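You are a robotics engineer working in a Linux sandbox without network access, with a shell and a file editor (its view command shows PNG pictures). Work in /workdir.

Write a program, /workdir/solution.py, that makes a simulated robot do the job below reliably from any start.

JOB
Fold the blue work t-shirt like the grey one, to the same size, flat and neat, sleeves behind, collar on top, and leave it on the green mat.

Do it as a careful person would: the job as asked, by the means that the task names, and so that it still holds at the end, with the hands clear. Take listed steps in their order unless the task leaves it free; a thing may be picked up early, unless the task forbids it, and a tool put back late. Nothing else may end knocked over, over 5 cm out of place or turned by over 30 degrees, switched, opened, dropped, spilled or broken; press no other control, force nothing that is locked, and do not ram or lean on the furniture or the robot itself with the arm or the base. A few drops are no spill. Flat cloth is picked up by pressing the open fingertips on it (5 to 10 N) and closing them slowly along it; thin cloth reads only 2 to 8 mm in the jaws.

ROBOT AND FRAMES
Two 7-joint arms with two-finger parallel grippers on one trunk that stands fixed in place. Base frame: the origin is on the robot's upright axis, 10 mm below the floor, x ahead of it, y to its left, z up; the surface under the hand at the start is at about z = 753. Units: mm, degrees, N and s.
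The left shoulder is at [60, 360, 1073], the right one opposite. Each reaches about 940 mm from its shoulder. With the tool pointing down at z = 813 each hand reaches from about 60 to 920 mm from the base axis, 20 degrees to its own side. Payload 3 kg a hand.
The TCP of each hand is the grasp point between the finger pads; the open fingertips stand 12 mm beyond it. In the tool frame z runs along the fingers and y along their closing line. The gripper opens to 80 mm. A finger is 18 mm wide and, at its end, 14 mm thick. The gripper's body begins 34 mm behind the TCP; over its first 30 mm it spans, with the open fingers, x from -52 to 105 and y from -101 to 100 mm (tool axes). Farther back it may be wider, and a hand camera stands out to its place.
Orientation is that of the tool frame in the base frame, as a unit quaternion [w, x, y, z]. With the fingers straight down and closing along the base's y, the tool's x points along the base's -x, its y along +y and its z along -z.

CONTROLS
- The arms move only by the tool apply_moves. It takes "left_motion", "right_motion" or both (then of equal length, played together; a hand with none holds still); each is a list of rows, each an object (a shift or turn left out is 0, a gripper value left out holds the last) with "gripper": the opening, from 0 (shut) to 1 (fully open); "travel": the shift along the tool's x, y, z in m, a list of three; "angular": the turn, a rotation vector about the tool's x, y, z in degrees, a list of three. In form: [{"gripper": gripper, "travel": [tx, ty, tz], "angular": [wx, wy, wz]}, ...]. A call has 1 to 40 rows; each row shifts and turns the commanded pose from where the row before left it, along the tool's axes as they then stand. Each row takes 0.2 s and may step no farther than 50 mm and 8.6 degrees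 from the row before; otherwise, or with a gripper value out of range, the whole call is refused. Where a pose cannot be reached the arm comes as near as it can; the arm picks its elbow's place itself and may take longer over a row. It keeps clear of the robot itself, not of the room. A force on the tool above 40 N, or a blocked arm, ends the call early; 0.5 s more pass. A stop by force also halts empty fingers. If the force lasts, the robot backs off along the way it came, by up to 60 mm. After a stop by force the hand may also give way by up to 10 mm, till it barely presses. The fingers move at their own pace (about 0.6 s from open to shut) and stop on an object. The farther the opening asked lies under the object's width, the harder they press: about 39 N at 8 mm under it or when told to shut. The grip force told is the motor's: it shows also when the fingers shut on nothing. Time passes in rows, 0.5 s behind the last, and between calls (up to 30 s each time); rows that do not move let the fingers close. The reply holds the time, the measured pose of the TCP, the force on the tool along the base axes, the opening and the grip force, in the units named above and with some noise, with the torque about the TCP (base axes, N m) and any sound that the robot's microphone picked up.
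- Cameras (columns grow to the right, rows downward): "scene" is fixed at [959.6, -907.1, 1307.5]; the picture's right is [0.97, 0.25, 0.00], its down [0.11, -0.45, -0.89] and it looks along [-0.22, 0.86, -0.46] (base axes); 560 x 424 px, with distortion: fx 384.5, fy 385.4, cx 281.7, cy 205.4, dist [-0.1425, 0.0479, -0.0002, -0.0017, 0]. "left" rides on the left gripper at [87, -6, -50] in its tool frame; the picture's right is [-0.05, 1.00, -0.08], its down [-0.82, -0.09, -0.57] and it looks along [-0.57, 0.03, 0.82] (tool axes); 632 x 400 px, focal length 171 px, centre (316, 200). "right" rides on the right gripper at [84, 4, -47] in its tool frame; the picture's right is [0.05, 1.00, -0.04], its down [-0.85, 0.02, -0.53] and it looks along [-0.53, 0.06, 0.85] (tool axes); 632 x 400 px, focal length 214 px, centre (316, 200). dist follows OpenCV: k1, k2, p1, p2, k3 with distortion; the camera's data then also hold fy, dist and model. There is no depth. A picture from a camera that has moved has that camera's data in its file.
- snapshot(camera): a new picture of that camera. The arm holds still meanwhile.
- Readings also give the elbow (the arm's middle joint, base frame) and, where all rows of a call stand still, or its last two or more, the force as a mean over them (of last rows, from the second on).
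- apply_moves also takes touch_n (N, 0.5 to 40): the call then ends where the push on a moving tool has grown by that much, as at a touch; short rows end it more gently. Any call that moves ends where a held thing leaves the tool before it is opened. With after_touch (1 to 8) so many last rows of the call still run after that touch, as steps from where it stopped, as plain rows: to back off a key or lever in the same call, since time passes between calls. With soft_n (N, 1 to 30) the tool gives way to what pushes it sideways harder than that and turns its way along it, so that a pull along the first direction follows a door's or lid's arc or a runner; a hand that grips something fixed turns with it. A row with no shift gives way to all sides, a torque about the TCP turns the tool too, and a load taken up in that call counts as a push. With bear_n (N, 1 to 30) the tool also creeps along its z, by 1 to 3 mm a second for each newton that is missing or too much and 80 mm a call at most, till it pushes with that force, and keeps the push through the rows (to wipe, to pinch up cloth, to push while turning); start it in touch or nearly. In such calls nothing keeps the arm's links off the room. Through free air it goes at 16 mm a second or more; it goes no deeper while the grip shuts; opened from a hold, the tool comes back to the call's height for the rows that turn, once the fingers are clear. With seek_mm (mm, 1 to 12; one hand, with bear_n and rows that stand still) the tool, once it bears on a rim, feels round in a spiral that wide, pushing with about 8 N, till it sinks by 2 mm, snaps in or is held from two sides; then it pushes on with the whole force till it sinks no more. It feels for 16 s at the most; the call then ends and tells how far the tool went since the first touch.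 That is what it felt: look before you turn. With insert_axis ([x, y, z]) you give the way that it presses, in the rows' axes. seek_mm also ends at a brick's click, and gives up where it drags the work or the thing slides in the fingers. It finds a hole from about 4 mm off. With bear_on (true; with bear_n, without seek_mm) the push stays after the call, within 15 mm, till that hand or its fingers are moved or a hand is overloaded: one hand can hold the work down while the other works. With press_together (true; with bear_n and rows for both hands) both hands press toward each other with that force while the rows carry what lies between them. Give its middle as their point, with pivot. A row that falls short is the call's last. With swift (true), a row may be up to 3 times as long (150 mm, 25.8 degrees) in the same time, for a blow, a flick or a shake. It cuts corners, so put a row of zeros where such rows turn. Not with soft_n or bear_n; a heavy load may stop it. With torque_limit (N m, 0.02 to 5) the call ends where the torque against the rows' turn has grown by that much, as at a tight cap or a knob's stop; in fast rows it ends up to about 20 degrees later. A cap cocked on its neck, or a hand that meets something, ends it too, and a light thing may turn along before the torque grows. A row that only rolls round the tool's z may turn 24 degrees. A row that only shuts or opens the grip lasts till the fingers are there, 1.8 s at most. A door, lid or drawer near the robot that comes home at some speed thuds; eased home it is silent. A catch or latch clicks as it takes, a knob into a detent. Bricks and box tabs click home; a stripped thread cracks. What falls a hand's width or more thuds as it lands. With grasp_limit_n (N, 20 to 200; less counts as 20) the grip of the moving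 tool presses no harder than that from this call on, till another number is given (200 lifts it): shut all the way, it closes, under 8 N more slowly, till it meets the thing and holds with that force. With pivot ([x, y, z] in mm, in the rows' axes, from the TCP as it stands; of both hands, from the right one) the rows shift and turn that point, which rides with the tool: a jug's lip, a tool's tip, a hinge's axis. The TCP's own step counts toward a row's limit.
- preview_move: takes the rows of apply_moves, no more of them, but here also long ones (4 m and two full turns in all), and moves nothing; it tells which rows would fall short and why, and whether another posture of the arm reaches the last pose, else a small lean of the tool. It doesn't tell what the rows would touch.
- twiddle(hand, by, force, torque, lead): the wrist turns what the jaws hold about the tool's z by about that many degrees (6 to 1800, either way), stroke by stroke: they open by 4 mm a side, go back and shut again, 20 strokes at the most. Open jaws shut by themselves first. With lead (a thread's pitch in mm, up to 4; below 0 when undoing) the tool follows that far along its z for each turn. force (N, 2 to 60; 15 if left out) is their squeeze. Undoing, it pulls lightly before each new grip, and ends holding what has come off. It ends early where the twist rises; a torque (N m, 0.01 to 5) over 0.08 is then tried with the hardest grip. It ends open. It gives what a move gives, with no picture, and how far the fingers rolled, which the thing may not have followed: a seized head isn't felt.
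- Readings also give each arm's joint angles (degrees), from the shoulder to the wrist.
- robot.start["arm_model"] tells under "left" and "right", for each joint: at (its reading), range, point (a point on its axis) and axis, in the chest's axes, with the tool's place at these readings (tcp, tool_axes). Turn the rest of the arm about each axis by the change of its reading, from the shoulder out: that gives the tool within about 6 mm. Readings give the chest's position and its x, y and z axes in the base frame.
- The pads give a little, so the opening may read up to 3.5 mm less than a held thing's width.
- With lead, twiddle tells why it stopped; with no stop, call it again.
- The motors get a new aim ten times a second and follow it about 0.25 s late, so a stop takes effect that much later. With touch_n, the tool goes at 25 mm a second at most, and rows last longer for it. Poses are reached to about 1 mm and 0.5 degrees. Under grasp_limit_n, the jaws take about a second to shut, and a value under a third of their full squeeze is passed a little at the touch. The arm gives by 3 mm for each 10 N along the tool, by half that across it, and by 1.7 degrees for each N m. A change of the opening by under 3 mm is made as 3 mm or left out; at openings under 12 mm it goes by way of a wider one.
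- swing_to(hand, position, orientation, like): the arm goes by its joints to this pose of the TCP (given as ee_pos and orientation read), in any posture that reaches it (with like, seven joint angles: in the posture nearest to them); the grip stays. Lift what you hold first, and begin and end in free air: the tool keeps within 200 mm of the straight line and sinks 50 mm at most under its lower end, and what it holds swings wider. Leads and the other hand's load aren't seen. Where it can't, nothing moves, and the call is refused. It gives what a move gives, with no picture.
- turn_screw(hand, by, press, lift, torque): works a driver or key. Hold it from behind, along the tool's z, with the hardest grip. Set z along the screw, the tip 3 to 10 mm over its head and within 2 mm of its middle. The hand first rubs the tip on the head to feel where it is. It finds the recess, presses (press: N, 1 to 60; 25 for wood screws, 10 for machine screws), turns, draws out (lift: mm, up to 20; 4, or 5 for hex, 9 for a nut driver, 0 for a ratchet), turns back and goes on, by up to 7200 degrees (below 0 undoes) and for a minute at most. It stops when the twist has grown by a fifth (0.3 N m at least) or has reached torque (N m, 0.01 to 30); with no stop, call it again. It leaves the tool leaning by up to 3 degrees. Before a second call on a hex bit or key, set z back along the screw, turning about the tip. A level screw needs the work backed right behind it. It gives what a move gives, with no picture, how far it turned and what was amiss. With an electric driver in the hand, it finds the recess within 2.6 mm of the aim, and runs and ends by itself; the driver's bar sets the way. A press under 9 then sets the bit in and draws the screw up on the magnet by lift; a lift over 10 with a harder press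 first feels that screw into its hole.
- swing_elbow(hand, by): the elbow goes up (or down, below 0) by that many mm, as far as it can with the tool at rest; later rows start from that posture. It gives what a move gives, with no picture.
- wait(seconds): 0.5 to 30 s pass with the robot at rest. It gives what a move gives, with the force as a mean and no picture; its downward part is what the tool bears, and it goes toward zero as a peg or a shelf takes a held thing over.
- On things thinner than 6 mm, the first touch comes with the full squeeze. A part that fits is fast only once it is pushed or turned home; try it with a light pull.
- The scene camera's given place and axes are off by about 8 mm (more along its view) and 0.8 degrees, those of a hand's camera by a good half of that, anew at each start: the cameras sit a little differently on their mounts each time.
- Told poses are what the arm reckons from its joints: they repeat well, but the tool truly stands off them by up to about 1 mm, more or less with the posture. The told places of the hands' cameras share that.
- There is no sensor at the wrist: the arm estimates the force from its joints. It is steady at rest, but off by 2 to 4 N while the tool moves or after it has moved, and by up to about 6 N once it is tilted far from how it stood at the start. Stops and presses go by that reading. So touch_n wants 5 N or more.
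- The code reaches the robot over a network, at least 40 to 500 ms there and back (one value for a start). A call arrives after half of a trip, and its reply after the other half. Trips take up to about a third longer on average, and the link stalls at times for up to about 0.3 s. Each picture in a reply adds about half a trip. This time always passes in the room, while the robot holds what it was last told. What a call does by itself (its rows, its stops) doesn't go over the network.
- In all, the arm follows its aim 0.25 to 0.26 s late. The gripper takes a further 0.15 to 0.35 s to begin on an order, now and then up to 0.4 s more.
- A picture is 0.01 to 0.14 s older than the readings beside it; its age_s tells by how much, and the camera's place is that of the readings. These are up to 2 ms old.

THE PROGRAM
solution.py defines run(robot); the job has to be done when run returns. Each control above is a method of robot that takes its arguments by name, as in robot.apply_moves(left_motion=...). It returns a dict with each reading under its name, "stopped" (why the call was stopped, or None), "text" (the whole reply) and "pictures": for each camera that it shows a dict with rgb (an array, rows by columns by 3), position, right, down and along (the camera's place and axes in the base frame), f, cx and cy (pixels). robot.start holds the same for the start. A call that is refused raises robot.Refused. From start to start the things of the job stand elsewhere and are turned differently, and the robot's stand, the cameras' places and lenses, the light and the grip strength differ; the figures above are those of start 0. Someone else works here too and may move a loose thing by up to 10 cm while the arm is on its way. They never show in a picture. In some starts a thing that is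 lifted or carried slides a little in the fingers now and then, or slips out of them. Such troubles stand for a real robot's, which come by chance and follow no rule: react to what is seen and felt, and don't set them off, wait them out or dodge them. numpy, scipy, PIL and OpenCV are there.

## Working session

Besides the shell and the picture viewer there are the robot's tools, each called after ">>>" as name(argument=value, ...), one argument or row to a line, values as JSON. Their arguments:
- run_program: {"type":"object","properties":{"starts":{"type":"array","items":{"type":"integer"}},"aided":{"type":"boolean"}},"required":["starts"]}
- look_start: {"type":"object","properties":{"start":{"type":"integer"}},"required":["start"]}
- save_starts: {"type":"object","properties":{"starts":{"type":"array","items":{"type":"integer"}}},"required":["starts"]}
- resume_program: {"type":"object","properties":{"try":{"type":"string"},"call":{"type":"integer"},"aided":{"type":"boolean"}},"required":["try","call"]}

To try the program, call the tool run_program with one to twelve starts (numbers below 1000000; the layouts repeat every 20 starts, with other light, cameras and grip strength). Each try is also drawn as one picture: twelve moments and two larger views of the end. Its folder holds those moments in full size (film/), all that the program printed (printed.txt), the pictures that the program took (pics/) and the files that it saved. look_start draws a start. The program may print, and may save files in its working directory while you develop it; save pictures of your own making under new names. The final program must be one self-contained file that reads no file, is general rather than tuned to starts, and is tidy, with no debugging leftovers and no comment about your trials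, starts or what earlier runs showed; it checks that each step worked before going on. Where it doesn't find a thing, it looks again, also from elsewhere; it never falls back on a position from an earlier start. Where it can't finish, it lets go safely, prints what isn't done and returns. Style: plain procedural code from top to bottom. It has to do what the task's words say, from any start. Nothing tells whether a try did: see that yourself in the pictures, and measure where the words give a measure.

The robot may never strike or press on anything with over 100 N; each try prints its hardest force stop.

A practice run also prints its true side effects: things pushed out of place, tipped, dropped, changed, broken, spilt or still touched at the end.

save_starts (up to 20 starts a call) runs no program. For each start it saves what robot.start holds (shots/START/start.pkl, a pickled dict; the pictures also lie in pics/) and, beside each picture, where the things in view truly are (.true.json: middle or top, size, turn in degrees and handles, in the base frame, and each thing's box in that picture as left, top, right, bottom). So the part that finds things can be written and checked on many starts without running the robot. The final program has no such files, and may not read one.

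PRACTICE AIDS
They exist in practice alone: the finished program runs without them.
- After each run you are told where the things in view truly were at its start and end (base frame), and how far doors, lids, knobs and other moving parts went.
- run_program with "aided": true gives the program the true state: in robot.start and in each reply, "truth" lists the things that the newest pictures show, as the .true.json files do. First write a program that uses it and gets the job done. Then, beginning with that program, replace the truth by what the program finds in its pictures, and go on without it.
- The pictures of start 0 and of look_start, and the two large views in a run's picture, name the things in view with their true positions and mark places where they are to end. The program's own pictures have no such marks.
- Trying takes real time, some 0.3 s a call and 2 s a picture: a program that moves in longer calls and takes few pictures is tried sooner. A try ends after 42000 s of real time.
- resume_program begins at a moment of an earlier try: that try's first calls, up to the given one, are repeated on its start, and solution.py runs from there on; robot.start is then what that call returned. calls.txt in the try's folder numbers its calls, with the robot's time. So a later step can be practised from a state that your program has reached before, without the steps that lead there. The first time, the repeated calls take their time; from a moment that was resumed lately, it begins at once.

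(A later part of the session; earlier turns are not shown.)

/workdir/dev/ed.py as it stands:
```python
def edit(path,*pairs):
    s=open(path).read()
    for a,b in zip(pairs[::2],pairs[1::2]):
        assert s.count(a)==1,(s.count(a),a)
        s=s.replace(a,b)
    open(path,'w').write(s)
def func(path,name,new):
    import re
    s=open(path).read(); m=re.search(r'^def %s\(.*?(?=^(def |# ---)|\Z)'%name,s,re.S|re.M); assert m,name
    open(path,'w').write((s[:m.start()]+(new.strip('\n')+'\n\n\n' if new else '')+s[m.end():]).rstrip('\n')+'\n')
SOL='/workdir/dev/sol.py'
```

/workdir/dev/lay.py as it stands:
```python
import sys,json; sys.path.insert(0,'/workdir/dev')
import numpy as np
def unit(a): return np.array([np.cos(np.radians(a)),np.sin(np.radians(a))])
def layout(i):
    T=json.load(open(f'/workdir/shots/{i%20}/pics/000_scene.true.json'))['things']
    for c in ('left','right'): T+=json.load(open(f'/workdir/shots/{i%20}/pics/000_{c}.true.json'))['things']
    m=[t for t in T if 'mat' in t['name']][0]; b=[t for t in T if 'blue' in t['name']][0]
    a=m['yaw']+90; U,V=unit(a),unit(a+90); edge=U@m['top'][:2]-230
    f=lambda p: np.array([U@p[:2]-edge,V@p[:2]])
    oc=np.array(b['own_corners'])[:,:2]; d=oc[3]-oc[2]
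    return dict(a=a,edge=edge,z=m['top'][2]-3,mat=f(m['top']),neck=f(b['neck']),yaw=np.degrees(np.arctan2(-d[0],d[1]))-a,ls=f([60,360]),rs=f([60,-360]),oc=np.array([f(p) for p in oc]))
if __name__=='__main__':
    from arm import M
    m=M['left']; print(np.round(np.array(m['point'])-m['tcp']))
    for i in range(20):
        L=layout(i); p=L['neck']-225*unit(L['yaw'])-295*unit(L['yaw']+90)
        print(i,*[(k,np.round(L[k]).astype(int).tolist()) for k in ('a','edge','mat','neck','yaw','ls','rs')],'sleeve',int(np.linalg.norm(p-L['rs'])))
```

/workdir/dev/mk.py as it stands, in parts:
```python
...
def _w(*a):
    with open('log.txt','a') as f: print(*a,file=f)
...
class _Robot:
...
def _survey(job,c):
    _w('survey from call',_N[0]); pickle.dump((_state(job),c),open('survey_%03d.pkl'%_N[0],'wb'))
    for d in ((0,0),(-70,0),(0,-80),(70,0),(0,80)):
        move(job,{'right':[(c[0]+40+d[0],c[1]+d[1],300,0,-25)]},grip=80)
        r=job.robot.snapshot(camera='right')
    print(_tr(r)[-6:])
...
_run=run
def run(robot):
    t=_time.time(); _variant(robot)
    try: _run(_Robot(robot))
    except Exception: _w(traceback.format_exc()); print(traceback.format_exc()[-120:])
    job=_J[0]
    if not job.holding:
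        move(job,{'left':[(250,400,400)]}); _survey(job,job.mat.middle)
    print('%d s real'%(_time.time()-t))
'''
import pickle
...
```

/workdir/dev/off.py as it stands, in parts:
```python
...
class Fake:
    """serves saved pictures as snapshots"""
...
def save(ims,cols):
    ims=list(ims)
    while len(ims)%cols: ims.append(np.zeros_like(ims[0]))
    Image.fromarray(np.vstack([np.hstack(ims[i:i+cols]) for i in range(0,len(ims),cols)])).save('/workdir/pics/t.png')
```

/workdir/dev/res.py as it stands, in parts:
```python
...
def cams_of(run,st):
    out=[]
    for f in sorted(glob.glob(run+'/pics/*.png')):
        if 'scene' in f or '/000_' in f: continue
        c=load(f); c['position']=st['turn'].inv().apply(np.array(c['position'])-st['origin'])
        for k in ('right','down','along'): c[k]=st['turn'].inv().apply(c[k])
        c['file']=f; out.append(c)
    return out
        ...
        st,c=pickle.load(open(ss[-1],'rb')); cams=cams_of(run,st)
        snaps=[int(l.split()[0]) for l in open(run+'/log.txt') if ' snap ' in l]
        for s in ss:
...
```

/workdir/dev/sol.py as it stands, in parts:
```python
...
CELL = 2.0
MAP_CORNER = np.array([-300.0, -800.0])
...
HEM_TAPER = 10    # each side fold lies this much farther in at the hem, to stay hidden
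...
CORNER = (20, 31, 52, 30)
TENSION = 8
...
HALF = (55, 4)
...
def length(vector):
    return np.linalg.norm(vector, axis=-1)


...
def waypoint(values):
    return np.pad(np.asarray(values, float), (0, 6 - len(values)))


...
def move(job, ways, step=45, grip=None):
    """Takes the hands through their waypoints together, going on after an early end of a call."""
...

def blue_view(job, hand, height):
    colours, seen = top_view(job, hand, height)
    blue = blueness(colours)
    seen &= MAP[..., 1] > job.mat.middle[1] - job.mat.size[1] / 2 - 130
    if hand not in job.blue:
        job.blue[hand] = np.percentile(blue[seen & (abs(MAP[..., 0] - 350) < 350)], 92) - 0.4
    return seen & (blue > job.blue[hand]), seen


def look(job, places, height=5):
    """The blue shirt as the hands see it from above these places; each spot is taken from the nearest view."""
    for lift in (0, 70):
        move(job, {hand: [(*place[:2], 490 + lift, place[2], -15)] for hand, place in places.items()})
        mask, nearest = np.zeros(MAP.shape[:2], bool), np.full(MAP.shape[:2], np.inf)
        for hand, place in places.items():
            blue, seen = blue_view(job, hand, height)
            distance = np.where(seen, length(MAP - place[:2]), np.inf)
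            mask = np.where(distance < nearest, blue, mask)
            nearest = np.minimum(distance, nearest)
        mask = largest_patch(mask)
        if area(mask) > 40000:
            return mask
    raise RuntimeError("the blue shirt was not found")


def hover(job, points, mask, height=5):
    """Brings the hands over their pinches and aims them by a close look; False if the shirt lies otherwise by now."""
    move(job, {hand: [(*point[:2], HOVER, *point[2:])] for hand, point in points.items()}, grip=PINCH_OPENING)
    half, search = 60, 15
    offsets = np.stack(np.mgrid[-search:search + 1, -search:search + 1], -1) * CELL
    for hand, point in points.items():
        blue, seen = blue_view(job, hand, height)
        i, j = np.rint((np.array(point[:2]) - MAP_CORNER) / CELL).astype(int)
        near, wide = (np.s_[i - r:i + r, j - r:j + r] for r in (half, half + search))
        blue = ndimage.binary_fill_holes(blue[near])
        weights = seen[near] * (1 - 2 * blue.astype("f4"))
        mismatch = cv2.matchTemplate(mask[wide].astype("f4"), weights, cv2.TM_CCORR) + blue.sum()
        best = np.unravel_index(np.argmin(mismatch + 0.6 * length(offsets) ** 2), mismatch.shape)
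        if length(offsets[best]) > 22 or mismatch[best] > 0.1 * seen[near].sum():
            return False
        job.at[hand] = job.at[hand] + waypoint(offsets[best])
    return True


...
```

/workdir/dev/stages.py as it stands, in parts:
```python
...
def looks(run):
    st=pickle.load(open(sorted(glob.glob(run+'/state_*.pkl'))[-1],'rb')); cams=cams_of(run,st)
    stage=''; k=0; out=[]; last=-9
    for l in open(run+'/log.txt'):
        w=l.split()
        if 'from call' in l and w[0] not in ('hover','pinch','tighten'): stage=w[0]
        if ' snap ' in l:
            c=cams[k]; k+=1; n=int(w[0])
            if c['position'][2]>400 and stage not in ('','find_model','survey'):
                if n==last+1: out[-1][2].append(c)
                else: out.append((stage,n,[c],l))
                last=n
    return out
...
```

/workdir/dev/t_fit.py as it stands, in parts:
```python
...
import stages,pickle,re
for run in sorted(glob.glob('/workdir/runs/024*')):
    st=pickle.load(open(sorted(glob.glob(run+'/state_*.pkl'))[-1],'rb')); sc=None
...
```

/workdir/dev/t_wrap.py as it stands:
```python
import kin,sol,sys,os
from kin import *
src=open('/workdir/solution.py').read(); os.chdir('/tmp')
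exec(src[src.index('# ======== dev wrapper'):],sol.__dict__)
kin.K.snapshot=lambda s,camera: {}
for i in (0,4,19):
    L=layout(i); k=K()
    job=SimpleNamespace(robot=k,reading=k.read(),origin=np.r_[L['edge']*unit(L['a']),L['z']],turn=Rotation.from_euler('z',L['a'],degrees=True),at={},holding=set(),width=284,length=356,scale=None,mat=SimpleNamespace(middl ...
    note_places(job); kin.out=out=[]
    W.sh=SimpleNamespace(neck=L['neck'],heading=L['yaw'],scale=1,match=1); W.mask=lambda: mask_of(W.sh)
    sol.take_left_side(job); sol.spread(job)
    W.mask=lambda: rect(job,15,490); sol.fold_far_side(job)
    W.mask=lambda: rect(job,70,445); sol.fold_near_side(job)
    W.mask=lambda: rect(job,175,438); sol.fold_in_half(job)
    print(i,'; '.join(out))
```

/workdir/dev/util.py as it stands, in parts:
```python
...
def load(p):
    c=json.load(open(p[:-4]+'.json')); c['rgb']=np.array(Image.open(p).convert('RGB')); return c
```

View /workdir/pics/t.png

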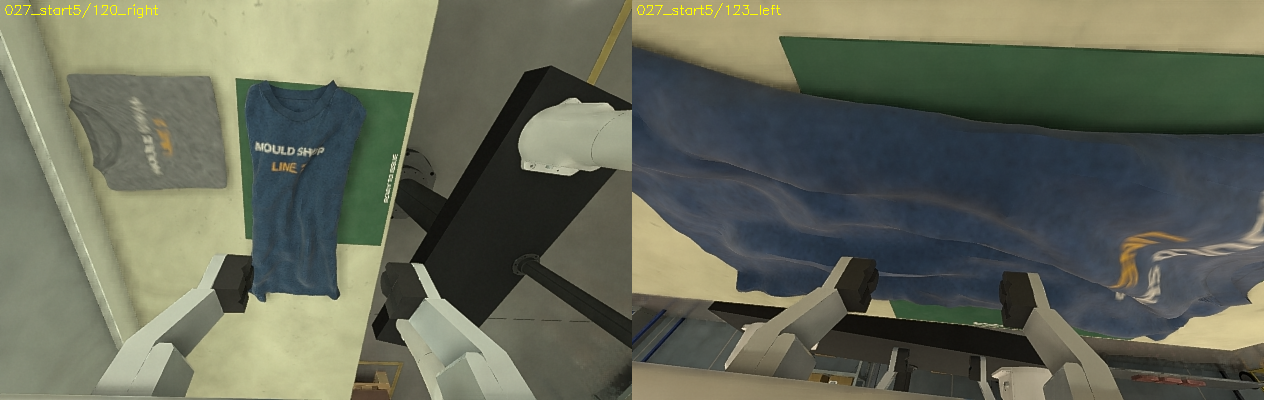

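```bash
cd /workdir/dev && cat > t_hover.py <<'E'
from off import *
import res,pickle,re,ast
for run in sorted(sum((glob.glob('/workdir/runs/'+a) for a in sys.argv[1:]),[])):
    st=pickle.load(open(sorted(glob.glob(run+'/state_*.pkl'))[-1],'rb')); cams=res.cams_of(run,st); k=0; stage=''; looks=[]; hov=[]; out=[]; last=0
    job=SimpleNamespace(reading={},**st); job.robot=Fake(job)
    for l in open(run+'/log.txt'):
        w=l.split()
        if 'from call' in l: stage=w[0]
        if ' snap ' in l:
            c=cams[k]; k+=1
            if stage=='hover': hov.append((w[2],c))
            elif c['position'][2]>400:
                looks=(looks if int(w[0])==last+1 else [])+[(w[2],c)]; last=int(w[0])
        if '-> hover' in l:
            pts=ast.literal_eval(l[l.rindex('{'):]); h=10 if len(pts.get('left',''))==5 else 5
            job.robot.q={a:[c['file']] for a,c in looks}; mask=look(job,{a:(*c['position'][:2],0) for a,c in looks},h)
            for a,c in hov:
                r=[]
                for d in (0,0.15):
                    job.robot.q={a:[c['file']]}; job.blue[a]-=d; blue,seen=blue_view(job,a,h); job.blue[a]+=d
                    half,search=60,15; offsets=np.stack(np.mgrid[-search:search+1,-search:search+1],-1)*CELL
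                    i,j=np.rint((np.array(pts[a][:2])-MAP_CORNER)/CELL).astype(int); near,wide=(np.s_[i-r:i+r,j-r:j+r] for r in (half,half+search))
                    b=blue[near]
                    if d: b=cv2.morphologyEx(b.astype('u1'),cv2.MORPH_CLOSE,np.ones((7,7)))>0
                    b=ndimage.binary_fill_holes(b)&seen[near]; mm=cv2.matchTemplate(mask[wide].astype('f4'),seen[near]*(1-2*b.astype('f4')),cv2.TM_CCORR)+b.sum()
                    best=np.unravel_index(np.argmin(mm+0.6*length(offsets)**2),mm.shape); r.append('%d,%d:%d'%(*offsets[best],100*mm[best]/seen[near].sum()))
                out.append('/'.join(r))
            hov=[]
    print(run[-8:],*out)
E
python3 t_hover.py '027_start[345]' '024_start1*'
```

```text
4_start1 -2,0:0/0,0:0 -6,-6:1/-4,-6:1 -8,-2:1/-8,-4:1 -6,2:0/-8,2:0 0,0:0/0,0:0 0,0:0/0,2:0 -8,2:1/-10,2:1 -6,0:0/-6,2:0
_start10 2,-2:1/4,-2:1 -6,-6:1/-6,-6:1 -2,0:7/-2,0:8 2,-4:2/2,-4:2 -4,2:0/-6,0:0 0,0:0/2,0:1 -2,-2:0/-2,0:0 -6,2:1/-6,0:1 0,2:0/0,0:0
_start17 -2,0:0/-2,0:0 -6,-4:3/-6,-4:3 -6,-2:0/-6,-2:0 -2,8:1/-4,8:0 -2,6:0/-2,6:0 0,0:0/0,2:0 0,2:4/-2,2:2 4,0:0/4,0:0
7_start3 0,4:0/-2,6:0 2,-4:1/2,-4:1 -14,2:0/-14,4:0 -2,-2:2/-2,-2:2 2,-2:0/2,-4:0 -4,-6:1/-6,-4:1 -4,0:4/-4,0:2 8,2:1/10,2:1
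7_start4 4,10:0/4,10:0 -2,2:1/-2,2:1 -10,2:0/-10,4:0 0,0:2/0,0:2 4,-2:0/4,-2:0 -2,-2:1/-2,-2:1 2,0:2/2,0:1 10,6:1/10,6:1
7_start5 2,-6:0/4,-6:0 -6,-10:1/-6,-10:1 -18,6:0/-18,6:0 -4,-4:3/-4,-4:3 0,-2:0/0,-4:0 -6,-4:2/-6,-4:2 -2,2:10/-2,2:4 0,0:1/0,2:1 -2,-2:1/0,-2:1 -2,2:10/-2,2:4 0,0:1/0,2:1 -2,-2:1/0,-2:1 0,2:10/-2,2:4
```

```bash
cd /workdir/dev && python3 - <<'E'
from ed import *
edit(SOL,'def blue_view(job, hand, height):','def blue_view(job, hand, height, sheen=0):','(blue > job.blue[hand]), seen','(blue > job.blue[hand] - sheen), seen',
'''        blue, seen = blue_view(job, hand, height)
        i, j''','''        blue, seen = blue_view(job, hand, height, 0.15)
        i, j''','''        blue = ndimage.binary_fill_holes(blue[near])
''','''        blue = cv2.morphologyEx(blue[near].astype("u1"), cv2.MORPH_CLOSE, np.ones((7, 7)))
        blue = ndimage.binary_fill_holes(blue) & seen[near]
''','> 22 or mismatch[best] > 0.1 *','> 26 or mismatch[best] > 0.14 *','waypoint(offsets[best])','waypoint(0.6 * offsets[best])')
edit('mk.py',"    if not job.holding:\n        move(job,{'left':[(250,400,400)]}); _survey(job,job.mat.middle)\n    print('%d s real'%(_time.time()-t))","    if ok:\n        move(job,{'left':[(250,400,400)]}); _survey(job,job.mat.middle)\n    _w('%d s real'%(_time.time()-t))","    try: _run(_Robot(robot))","    ok=0\n    try: _run(_Robot(robot)); ok=1")
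E
cat > variants.txt <<'E'
{**dict.fromkeys((3,4),dict(CORNER=(22,30,52,0),HALF=(55,10))),**dict.fromkeys((5,13),dict(CORNER=(24,27,50,45),HEM_TAPER=5,HALF=(42,6))),**dict.fromkeys((6,19),dict(TENSION=12,HALF=(55,0)))}
E
python3 mk.py; python3 t_wrap.py
```

```text
0 drag l [  40 -333]; drag r [  40 -393]
4 drag r [ 100 -245]
19 drag r [ 140 -242]; spread:628<g:30 [e1 g429 l0]
```

>>> run_program(
  starts=[0,1,2,3,4,5,13,6,19],
  aided=true,
)

```text
start 0: the program ran to its end; ended at 225 s after 121 calls; force stops 0; side effects: none; picture: runs/028_start0/film.png
truly, at the start (base frame, mm): green mat top [629.0, -207.0, 753.0], turned -80.0 degrees; blue work t-shirt middle [614.0, 451.0, 753.0], its own corners (two of the hem, then the upper outer ends) [[423.0, 731.0, 752.0], [751.0, 367.0, 758.0], [799.0, 99.0, 751.0], [674.0, 812.0, 751.0]], the middle of its top edge [866.0, 478.0, 752.0], 75% lying open
truly, at the end (base frame, mm): green mat top [629.0, -207.0, 753.0], turned -80.0 degrees; blue work t-shirt middle [607.0, -204.0, 765.0], its own corners (two of the hem, then the upper outer ends) [[713.0, -104.0, 764.0], [795.0, -292.0, 757.0], [695.0, -204.0, 766.0], [718.0, -173.0, 761.0]], the middle of its top edge [773.0, -197.0, 755.0], 29% lying open
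top 43

start 1: the program ran to its end; ended at 226 s after 122 calls; force stops 0; side effects: none; picture: runs/028_start1/film.png
truly, at the start (base frame, mm): green mat top [501.0, -274.0, 750.0], turned -96.0 degrees; blue work t-shirt middle [604.0, 376.0, 751.0], its own corners (two of the hem, then the upper outer ends) [[496.0, 698.0, 749.0], [713.0, 258.0, 755.0], [686.0, -14.0, 748.0], [760.0, 706.0, 748.0]], the middle of its top edge [853.0, 333.0, 749.0], 75% lying open
truly, at the end (base frame, mm): green mat top [501.0, -274.0, 750.0], turned -96.0 degrees; blue work t-shirt middle [489.0, -261.0, 764.0], its own corners (two of the hem, then the upper outer ends) [[619.0, -213.0, 762.0], [623.0, -402.0, 771.0], [565.0, -284.0, 758.0], [604.0, -280.0, 760.0]], the middle of its top edge [666.0, -284.0, 752.0], 29% lying open
top 50

start 2: the program ran to its end; ended at 207 s after 114 calls; force stops 0; side effects: wt shirt is still touched; picture: runs/028_start2/film.png
truly, at the start (base frame, mm): green mat top [519.0, -269.0, 739.0], turned -87.0 degrees; blue work t-shirt middle [609.0, 381.0, 739.0], its own corners (two of the hem, then the upper outer ends) [[483.0, 696.0, 738.0], [725.0, 269.0, 744.0], [713.0, -2.0, 737.0], [745.0, 720.0, 737.0]], the middle of its top edge [861.0, 353.0, 737.0], 74% lying open
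truly, at the end (base frame, mm): green mat top [519.0, -269.0, 739.0], turned -87.0 degrees; blue work t-shirt middle [497.0, -280.0, 753.0], its own corners (two of the hem, then the upper outer ends) [[627.0, -138.0, 756.0], [635.0, -362.0, 762.0], [600.0, -275.0, 749.0], [587.0, -274.0, 744.0]], the middle of its top edge [650.0, -322.0, 745.0], 29% lying open
, line 186, in move
    raise RuntimeError("an arm cannot follow its path")
RuntimeError: an arm cannot follow its path

start 3: the program ran to its end; ended at 175 s after 113 calls; force stops 0; side effects: wt shirt is still touched; picture: runs/028_start3/film.png
truly, at the start (base frame, mm): green mat top [622.0, -221.0, 750.0], turned -77.0 degrees; blue work t-shirt middle [518.0, 462.0, 750.0], its own corners (two of the hem, then the upper outer ends) [[316.0, 734.0, 749.0], [658.0, 383.0, 755.0], [717.0, 117.0, 748.0], [564.0, 824.0, 748.0]], the middle of its top edge [768.0, 498.0, 748.0], 75% lying open
truly, at the end (base frame, mm): green mat top [622.0, -221.0, 750.0], turned -77.0 degrees; blue work t-shirt middle [748.0, -146.0, 975.0], its own corners (two of the hem, then the upper outer ends) [[716.0, -7.0, 837.0], [771.0, -210.0, 817.0], [748.0, -187.0, 880.0], [707.0, -87.0, 879.0]], the middle of its top edge [771.0, -154.0, 813.0], 9% lying open
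, line 186, in move
    raise RuntimeError("an arm cannot follow its path")
RuntimeError: an arm cannot follow its path

start 4: the program ran to its end; ended at 183 s after 118 calls; force stops 0; side effects: wt shirt is still touched; picture: runs/028_start4/film.png
truly, at the start (base frame, mm): green mat top [475.0, -225.0, 752.0], turned -90.0 degrees; blue work t-shirt middle [582.0, 461.0, 752.0], its own corners (two of the hem, then the upper outer ends) [[385.0, 737.0, 751.0], [721.0, 380.0, 757.0], [775.0, 113.0, 750.0], [634.0, 823.0, 750.0]], the middle of its top edge [833.0, 493.0, 750.0], 75% lying open; folded grey t-shirt middle [917.0, -293.0, 759.0], turned -93.0 degrees
truly, at the end (base frame, mm): green mat top [475.0, -225.0, 752.0], turned -90.0 degrees; blue work t-shirt middle [640.0, -206.0, 976.0], its own corners (two of the hem, then the upper outer ends) [[605.0, -67.0, 847.0], [641.0, -316.0, 816.0], [622.0, -245.0, 882.0], [625.0, -196.0, 872.0]], the middle of its top edge [650.0, -199.0, 827.0], 8% lying open
, line 186, in move
    raise RuntimeError("an arm cannot follow its path")
RuntimeError: an arm cannot follow its path

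start 5: the program ran to its end; ended at 254 s after 145 calls; force stops 0; side effects: none; picture: runs/028_start5/film.png
truly, at the start (base frame, mm): green mat top [595.0, -70.0, 741.0], turned -75.0 degrees; blue work t-shirt middle [506.0, 561.0, 742.0], its own corners (two of the hem, then the upper outer ends) [[301.0, 831.0, 740.0], [647.0, 484.0, 746.0], [709.0, 218.0, 739.0], [548.0, 924.0, 739.0]], the middle of its top edge [756.0, 600.0, 740.0], 75% lying open
truly, at the end (base frame, mm): green mat top [595.0, -70.0, 741.0], turned -75.0 degrees; blue work t-shirt middle [572.0, -65.0, 757.0], its own corners (two of the hem, then the upper outer ends) [[663.0, 33.0, 743.0], [755.0, -193.0, 758.0], [666.0, -125.0, 752.0], [645.0, 150.0, 749.0]], the middle of its top edge [730.0, -40.0, 746.0], 34% lying open
top 50

start 13: the program ran to its end; ended at 216 s after 131 calls; force stops 0; side effects: none; picture: runs/028_start13/film.png
truly, at the start (base frame, mm): green mat top [574.0, -372.0, 737.0], turned -90.0 degrees; blue work t-shirt middle [634.0, 320.0, 738.0], its own corners (two of the hem, then the upper outer ends) [[473.0, 618.0, 736.0], [762.0, 222.0, 742.0], [782.0, -50.0, 735.0], [731.0, 672.0, 735.0]], the middle of its top edge [888.0, 321.0, 736.0], 75% lying open
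truly, at the end (base frame, mm): green mat top [574.0, -372.0, 737.0], turned -90.0 degrees; blue work t-shirt middle [542.0, -341.0, 750.0], its own corners (two of the hem, then the upper outer ends) [[668.0, -299.0, 749.0], [680.0, -461.0, 744.0], [649.0, -342.0, 750.0], [637.0, -361.0, 742.0]], the middle of its top edge [708.0, -338.0, 739.0], 29% lying open
top 42

start 6: the program ran to its end; ended at 204 s after 112 calls; force stops 0; side effects: wt shirt is still touched; picture: runs/028_start6/film.png
truly, at the start (base frame, mm): green mat top [561.0, -234.0, 738.0], turned -81.0 degrees; blue work t-shirt middle [549.0, 433.0, 739.0], its own corners (two of the hem, then the upper outer ends) [[337.0, 699.0, 738.0], [692.0, 360.0, 743.0], [760.0, 96.0, 737.0], [582.0, 798.0, 737.0]], the middle of its top edge [798.0, 479.0, 737.0], 75% lying open
truly, at the end (base frame, mm): green mat top [561.0, -234.0, 738.0], turned -81.0 degrees; blue work t-shirt middle [578.0, 79.0, 744.0], its own corners (two of the hem, then the upper outer ends) [[536.0, 385.0, 737.0], [520.0, 402.0, 737.0], [673.0, -86.0, 747.0], [574.0, -129.0, 744.0]], the middle of its top edge [610.0, -192.0, 740.0], 45% lying open
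, line 186, in move
    raise RuntimeError("an arm cannot follow its path")
RuntimeError: an arm cannot follow its path

start 19: the program ran to its end; ended at 261 s after 123 calls; force stops 0; side effects: none; picture: runs/028_start19/film.png
truly, at the start (base frame, mm): green mat top [429.0, -473.0, 734.0], turned -101.0 degrees; blue work t-shirt middle [623.0, 182.0, 735.0], its own corners (two of the hem, then the upper outer ends) [[554.0, 514.0, 733.0], [718.0, 52.0, 739.0], [659.0, -215.0, 732.0], [817.0, 492.0, 732.0]], the middle of its top edge [866.0, 110.0, 733.0], 75% lying open
truly, at the end (base frame, mm): green mat top [429.0, -473.0, 734.0], turned -101.0 degrees; blue work t-shirt middle [400.0, -418.0, 746.0], its own corners (two of the hem, then the upper outer ends) [[533.0, -427.0, 744.0], [467.0, -584.0, 749.0], [469.0, -472.0, 742.0], [524.0, -467.0, 740.0]], the middle of its top edge [579.0, -449.0, 743.0], 30% lying open
top 44
```

```bash
cd /workdir && python3 dev/stages.py 5 :1 runs/028_start{0,1,2,3,4,5,13,6,19}; cp pics/t.png pics/a.png; python3 dev/strip.py runs/028_start{0,1,2,3,4,5,13,6,19}; cp pics/t.png pics/b.png; python3 dev/res.py runs/028_start{0,1,5,13,19}; python3 -c "
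from PIL import Image
a,b=Image.open('pics/a.png'),Image.open('pics/t.png'); b=b.resize((1600,640),Image.LANCZOS)
c=Image.new('RGB',(1600,a.height+640)); c.paste(a,(0,0)); c.paste(b,(0,a.height)); c.save('pics/a.png')"; for s in 2 3 4 6; do echo "## $s"; grep -B9 "^Traceback" runs/028_start$s/log.txt | head -5 | cut -c1-260; done; for s in 0 1 2 3 4 5 13 6 19; do echo $s $(grep -B1 "> tighten" runs/028_start$s/log.txt | sed 's/.*l\[[^]]*\] F\[[^,]*, \([^,]*\),[^]]*\] \(w[^ ]*\) r\[[^]]*\] F\[[^,]*, \([^,]*\),[^]]*\] \(w[^ ]*\)/\1 \2 \3 \4/; s/-> tighten \([0-9]*\).*/\1/'); done
```

```text
028_start0 ['141+123', '126+117', '112+120', '108+118', '106+117'] len 652 38
028_start1 ['123+141', '124+136', '108+142', '100+142', '99+142'] len 666 32
028_start2 ['149+125', '143+112', '141+103', '131+91', '134+83'] len 655 42
028_start3 ['131+131', '123+140', '101+145', '96+152', '104+152'] len 670 44
028_start4 ['127+139', '121+133', '108+136', '118+133', '105+133'] len 657 39
028_start5 ['102+142', '87+153', '100+153', '103+154', '106+166'] len 663 54
028_start13 ['128+134', '126+124', '129+113', '131+100', '134+86'] len 634 35
028_start6 ['149+122', '131+116', '128+112', '119+112', '111+103'] len 624 38
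028_start19 ['109+156', '94+162', '73+178', '66+184', '54+202'] len 660 32
028_start0 304x355 fill 0.85 h50 32 h95 46
028_start1 307x371 fill 0.83 h50 18 h95 40
028_start5 357x382 fill 0.81 h50 42 h95 54
028_start13 319x364 fill 0.85 h50 30 h95 44
028_start19 336x380 fill 0.77 h50 26 h95 44
## 2
  107 t=190.6 l[364, 47, 18] F[2, 0, 7] w7.6 r[218, 51, 18] F[0, -1, 7] w6.4
 -> pinch None  
  108 t=196.9 l[420, -214, 388] F[0, -1, 1] w4.6 r[419, -370, 387] F[0, 2, -2] w6.0
  109 t=201.5 l[119, -217, 85] F[1, 0, 2] w4.6 r[110, -371, 77] F[1, 1, 0] w6.0 left hand out of reach, approached as far as the arm can: row 16 (row 16: the arm would meet the other arm; short by 12.0 mm and 0.0 degrees)
  110 t=202.5 l[110, -216, 75] F[-1, -2, 3] w4.6 r[91, -370, 56] F[1, 3, 0] w6.0 left hand out of reach, approached as far as the arm can: row 1 (row 1: the arm would meet the other arm; short by 27.0 mm and 0.0 degrees)
## 3
  106 t=160.7 l[339, -23, 20] F[0, 1, 5] w59.9 r[193, -31, 17] F[-2, -1, 8] w59.9
  107 t=164.5 l[339, -23, 18] F[1, 1, 8] w5.9 r[194, -31, 18] F[0, -2, 8] w8.0
 -> pinch None  
  108 t=170.1 l[356, -214, 384] F[1, 0, 0] w5.3 r[313, -375, 382] F[0, -1, -1] w7.0 left hand out of reach, approached as far as the arm can: row 23 (row 23: joint 1 at its end (1 is at the shoulder); short by 15.0 mm and 5.0 degrees)
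  109 t=171.1 l[355, -215, 384] F[1, -1, 0] w5.3 r[326, -381, 384] F[0, 1, -2] w7.0 left hand out of reach, approached as far as the arm can: row 1 (row 1: joint 1 at its end (1 is at the shoulder); short by 15.0 mm and 5.0 degrees)
## 4
  111 t=170.8 l[352, 65, 18] F[2, 1, 6] w59.8
  112 t=173.8 l[352, 64, 18] F[0, 2, 6] w5.9
 -> pinch None  
  113 t=179.3 l[376, -105, 383] F[-2, -2, 0] w5.6 r[342, -267, 383] F[1, 3, -1] w6.3 left hand out of reach, approached as far as the arm can: row 24 (row 24: joint 1 at its end (1 is at the shoulder); short by 11.0 mm and 5.0 degrees)
  114 t=180.0 l[376, -106, 383] F[-1, -3, 1] w5.6 r[354, -273, 385] F[0, 4, -2] w6.3 left hand out of reach, approached as far as the arm can: row 1 (row 1: joint 1 at its end (1 is at the shoulder); short by 12.0 mm and 5.0 degrees)
## 6
  105 t=194.7 l[363, 41, 17] F[-1, 2, 8] w6.8 r[217, 40, 18] F[-2, 0, 6] w3.4
 -> pinch None  
  106 t=197.3 r[217, 40, 18] F[1, 1, 2] w60.0
  107 t=198.4 r[217, 40, 18] F[1, 1, 2] w60.0 right hand out of reach, approached as far as the arm can: row 1 (row 1: the arm would meet the other arm; short by 23.0 mm and 1.0 degrees)
  108 t=199.5 r[217, 40, 18] F[1, 1, 2] w60.0 right hand out of reach, approached as far as the arm can: row 1 (row 1: the arm would meet the other arm; short by 25.0 mm and 0.0 degrees)
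0 -7 w3.2 5 w2.4 641 -- -4 w3.6 3 w2.4 665 -- -8 w3.2 6 w2.8 675
1 -6 w3.8 6 w4.1 639 -- -7 w4.1 6 w4.1 652 -- -9 w3.8 5 w2.9 650
2 -7 w3.7 7 w2.5 640 -- -3 w2.5 4 w2.5 666 -- -7 w3.0 6 w3.2 695
3 -4 w3.6 5 w2.5 651 -- -2 w3.2 1 w2.5 670 -- -6 w4.4 5 w3.4 660
4 -6 w3.5 6 w2.4 645 -- -2 w3.8 2 w2.4 668 -- -4 w3.8 2 w3.1 661
5 -5 w3.0 3 w2.5 656 -- -6 w3.8 4 w2.5 671 -- -4 w3.9 1 w2.7 660
13 -5 w3.8 5 w2.9 653 -- -6 w4.8 5 w2.6 673 -- -6 w3.8 5 w2.6 660
6 -9 w4.2 8 w3.0 658 -- -7 w3.8 7 w3.0 672 -- -11 w3.8 9 w3.4 670
19 -10 w4.3 10 w4.1 644 -- -10 w3.5 9 w4.1 660 -- -9 w3.8 8 w2.7 673
```

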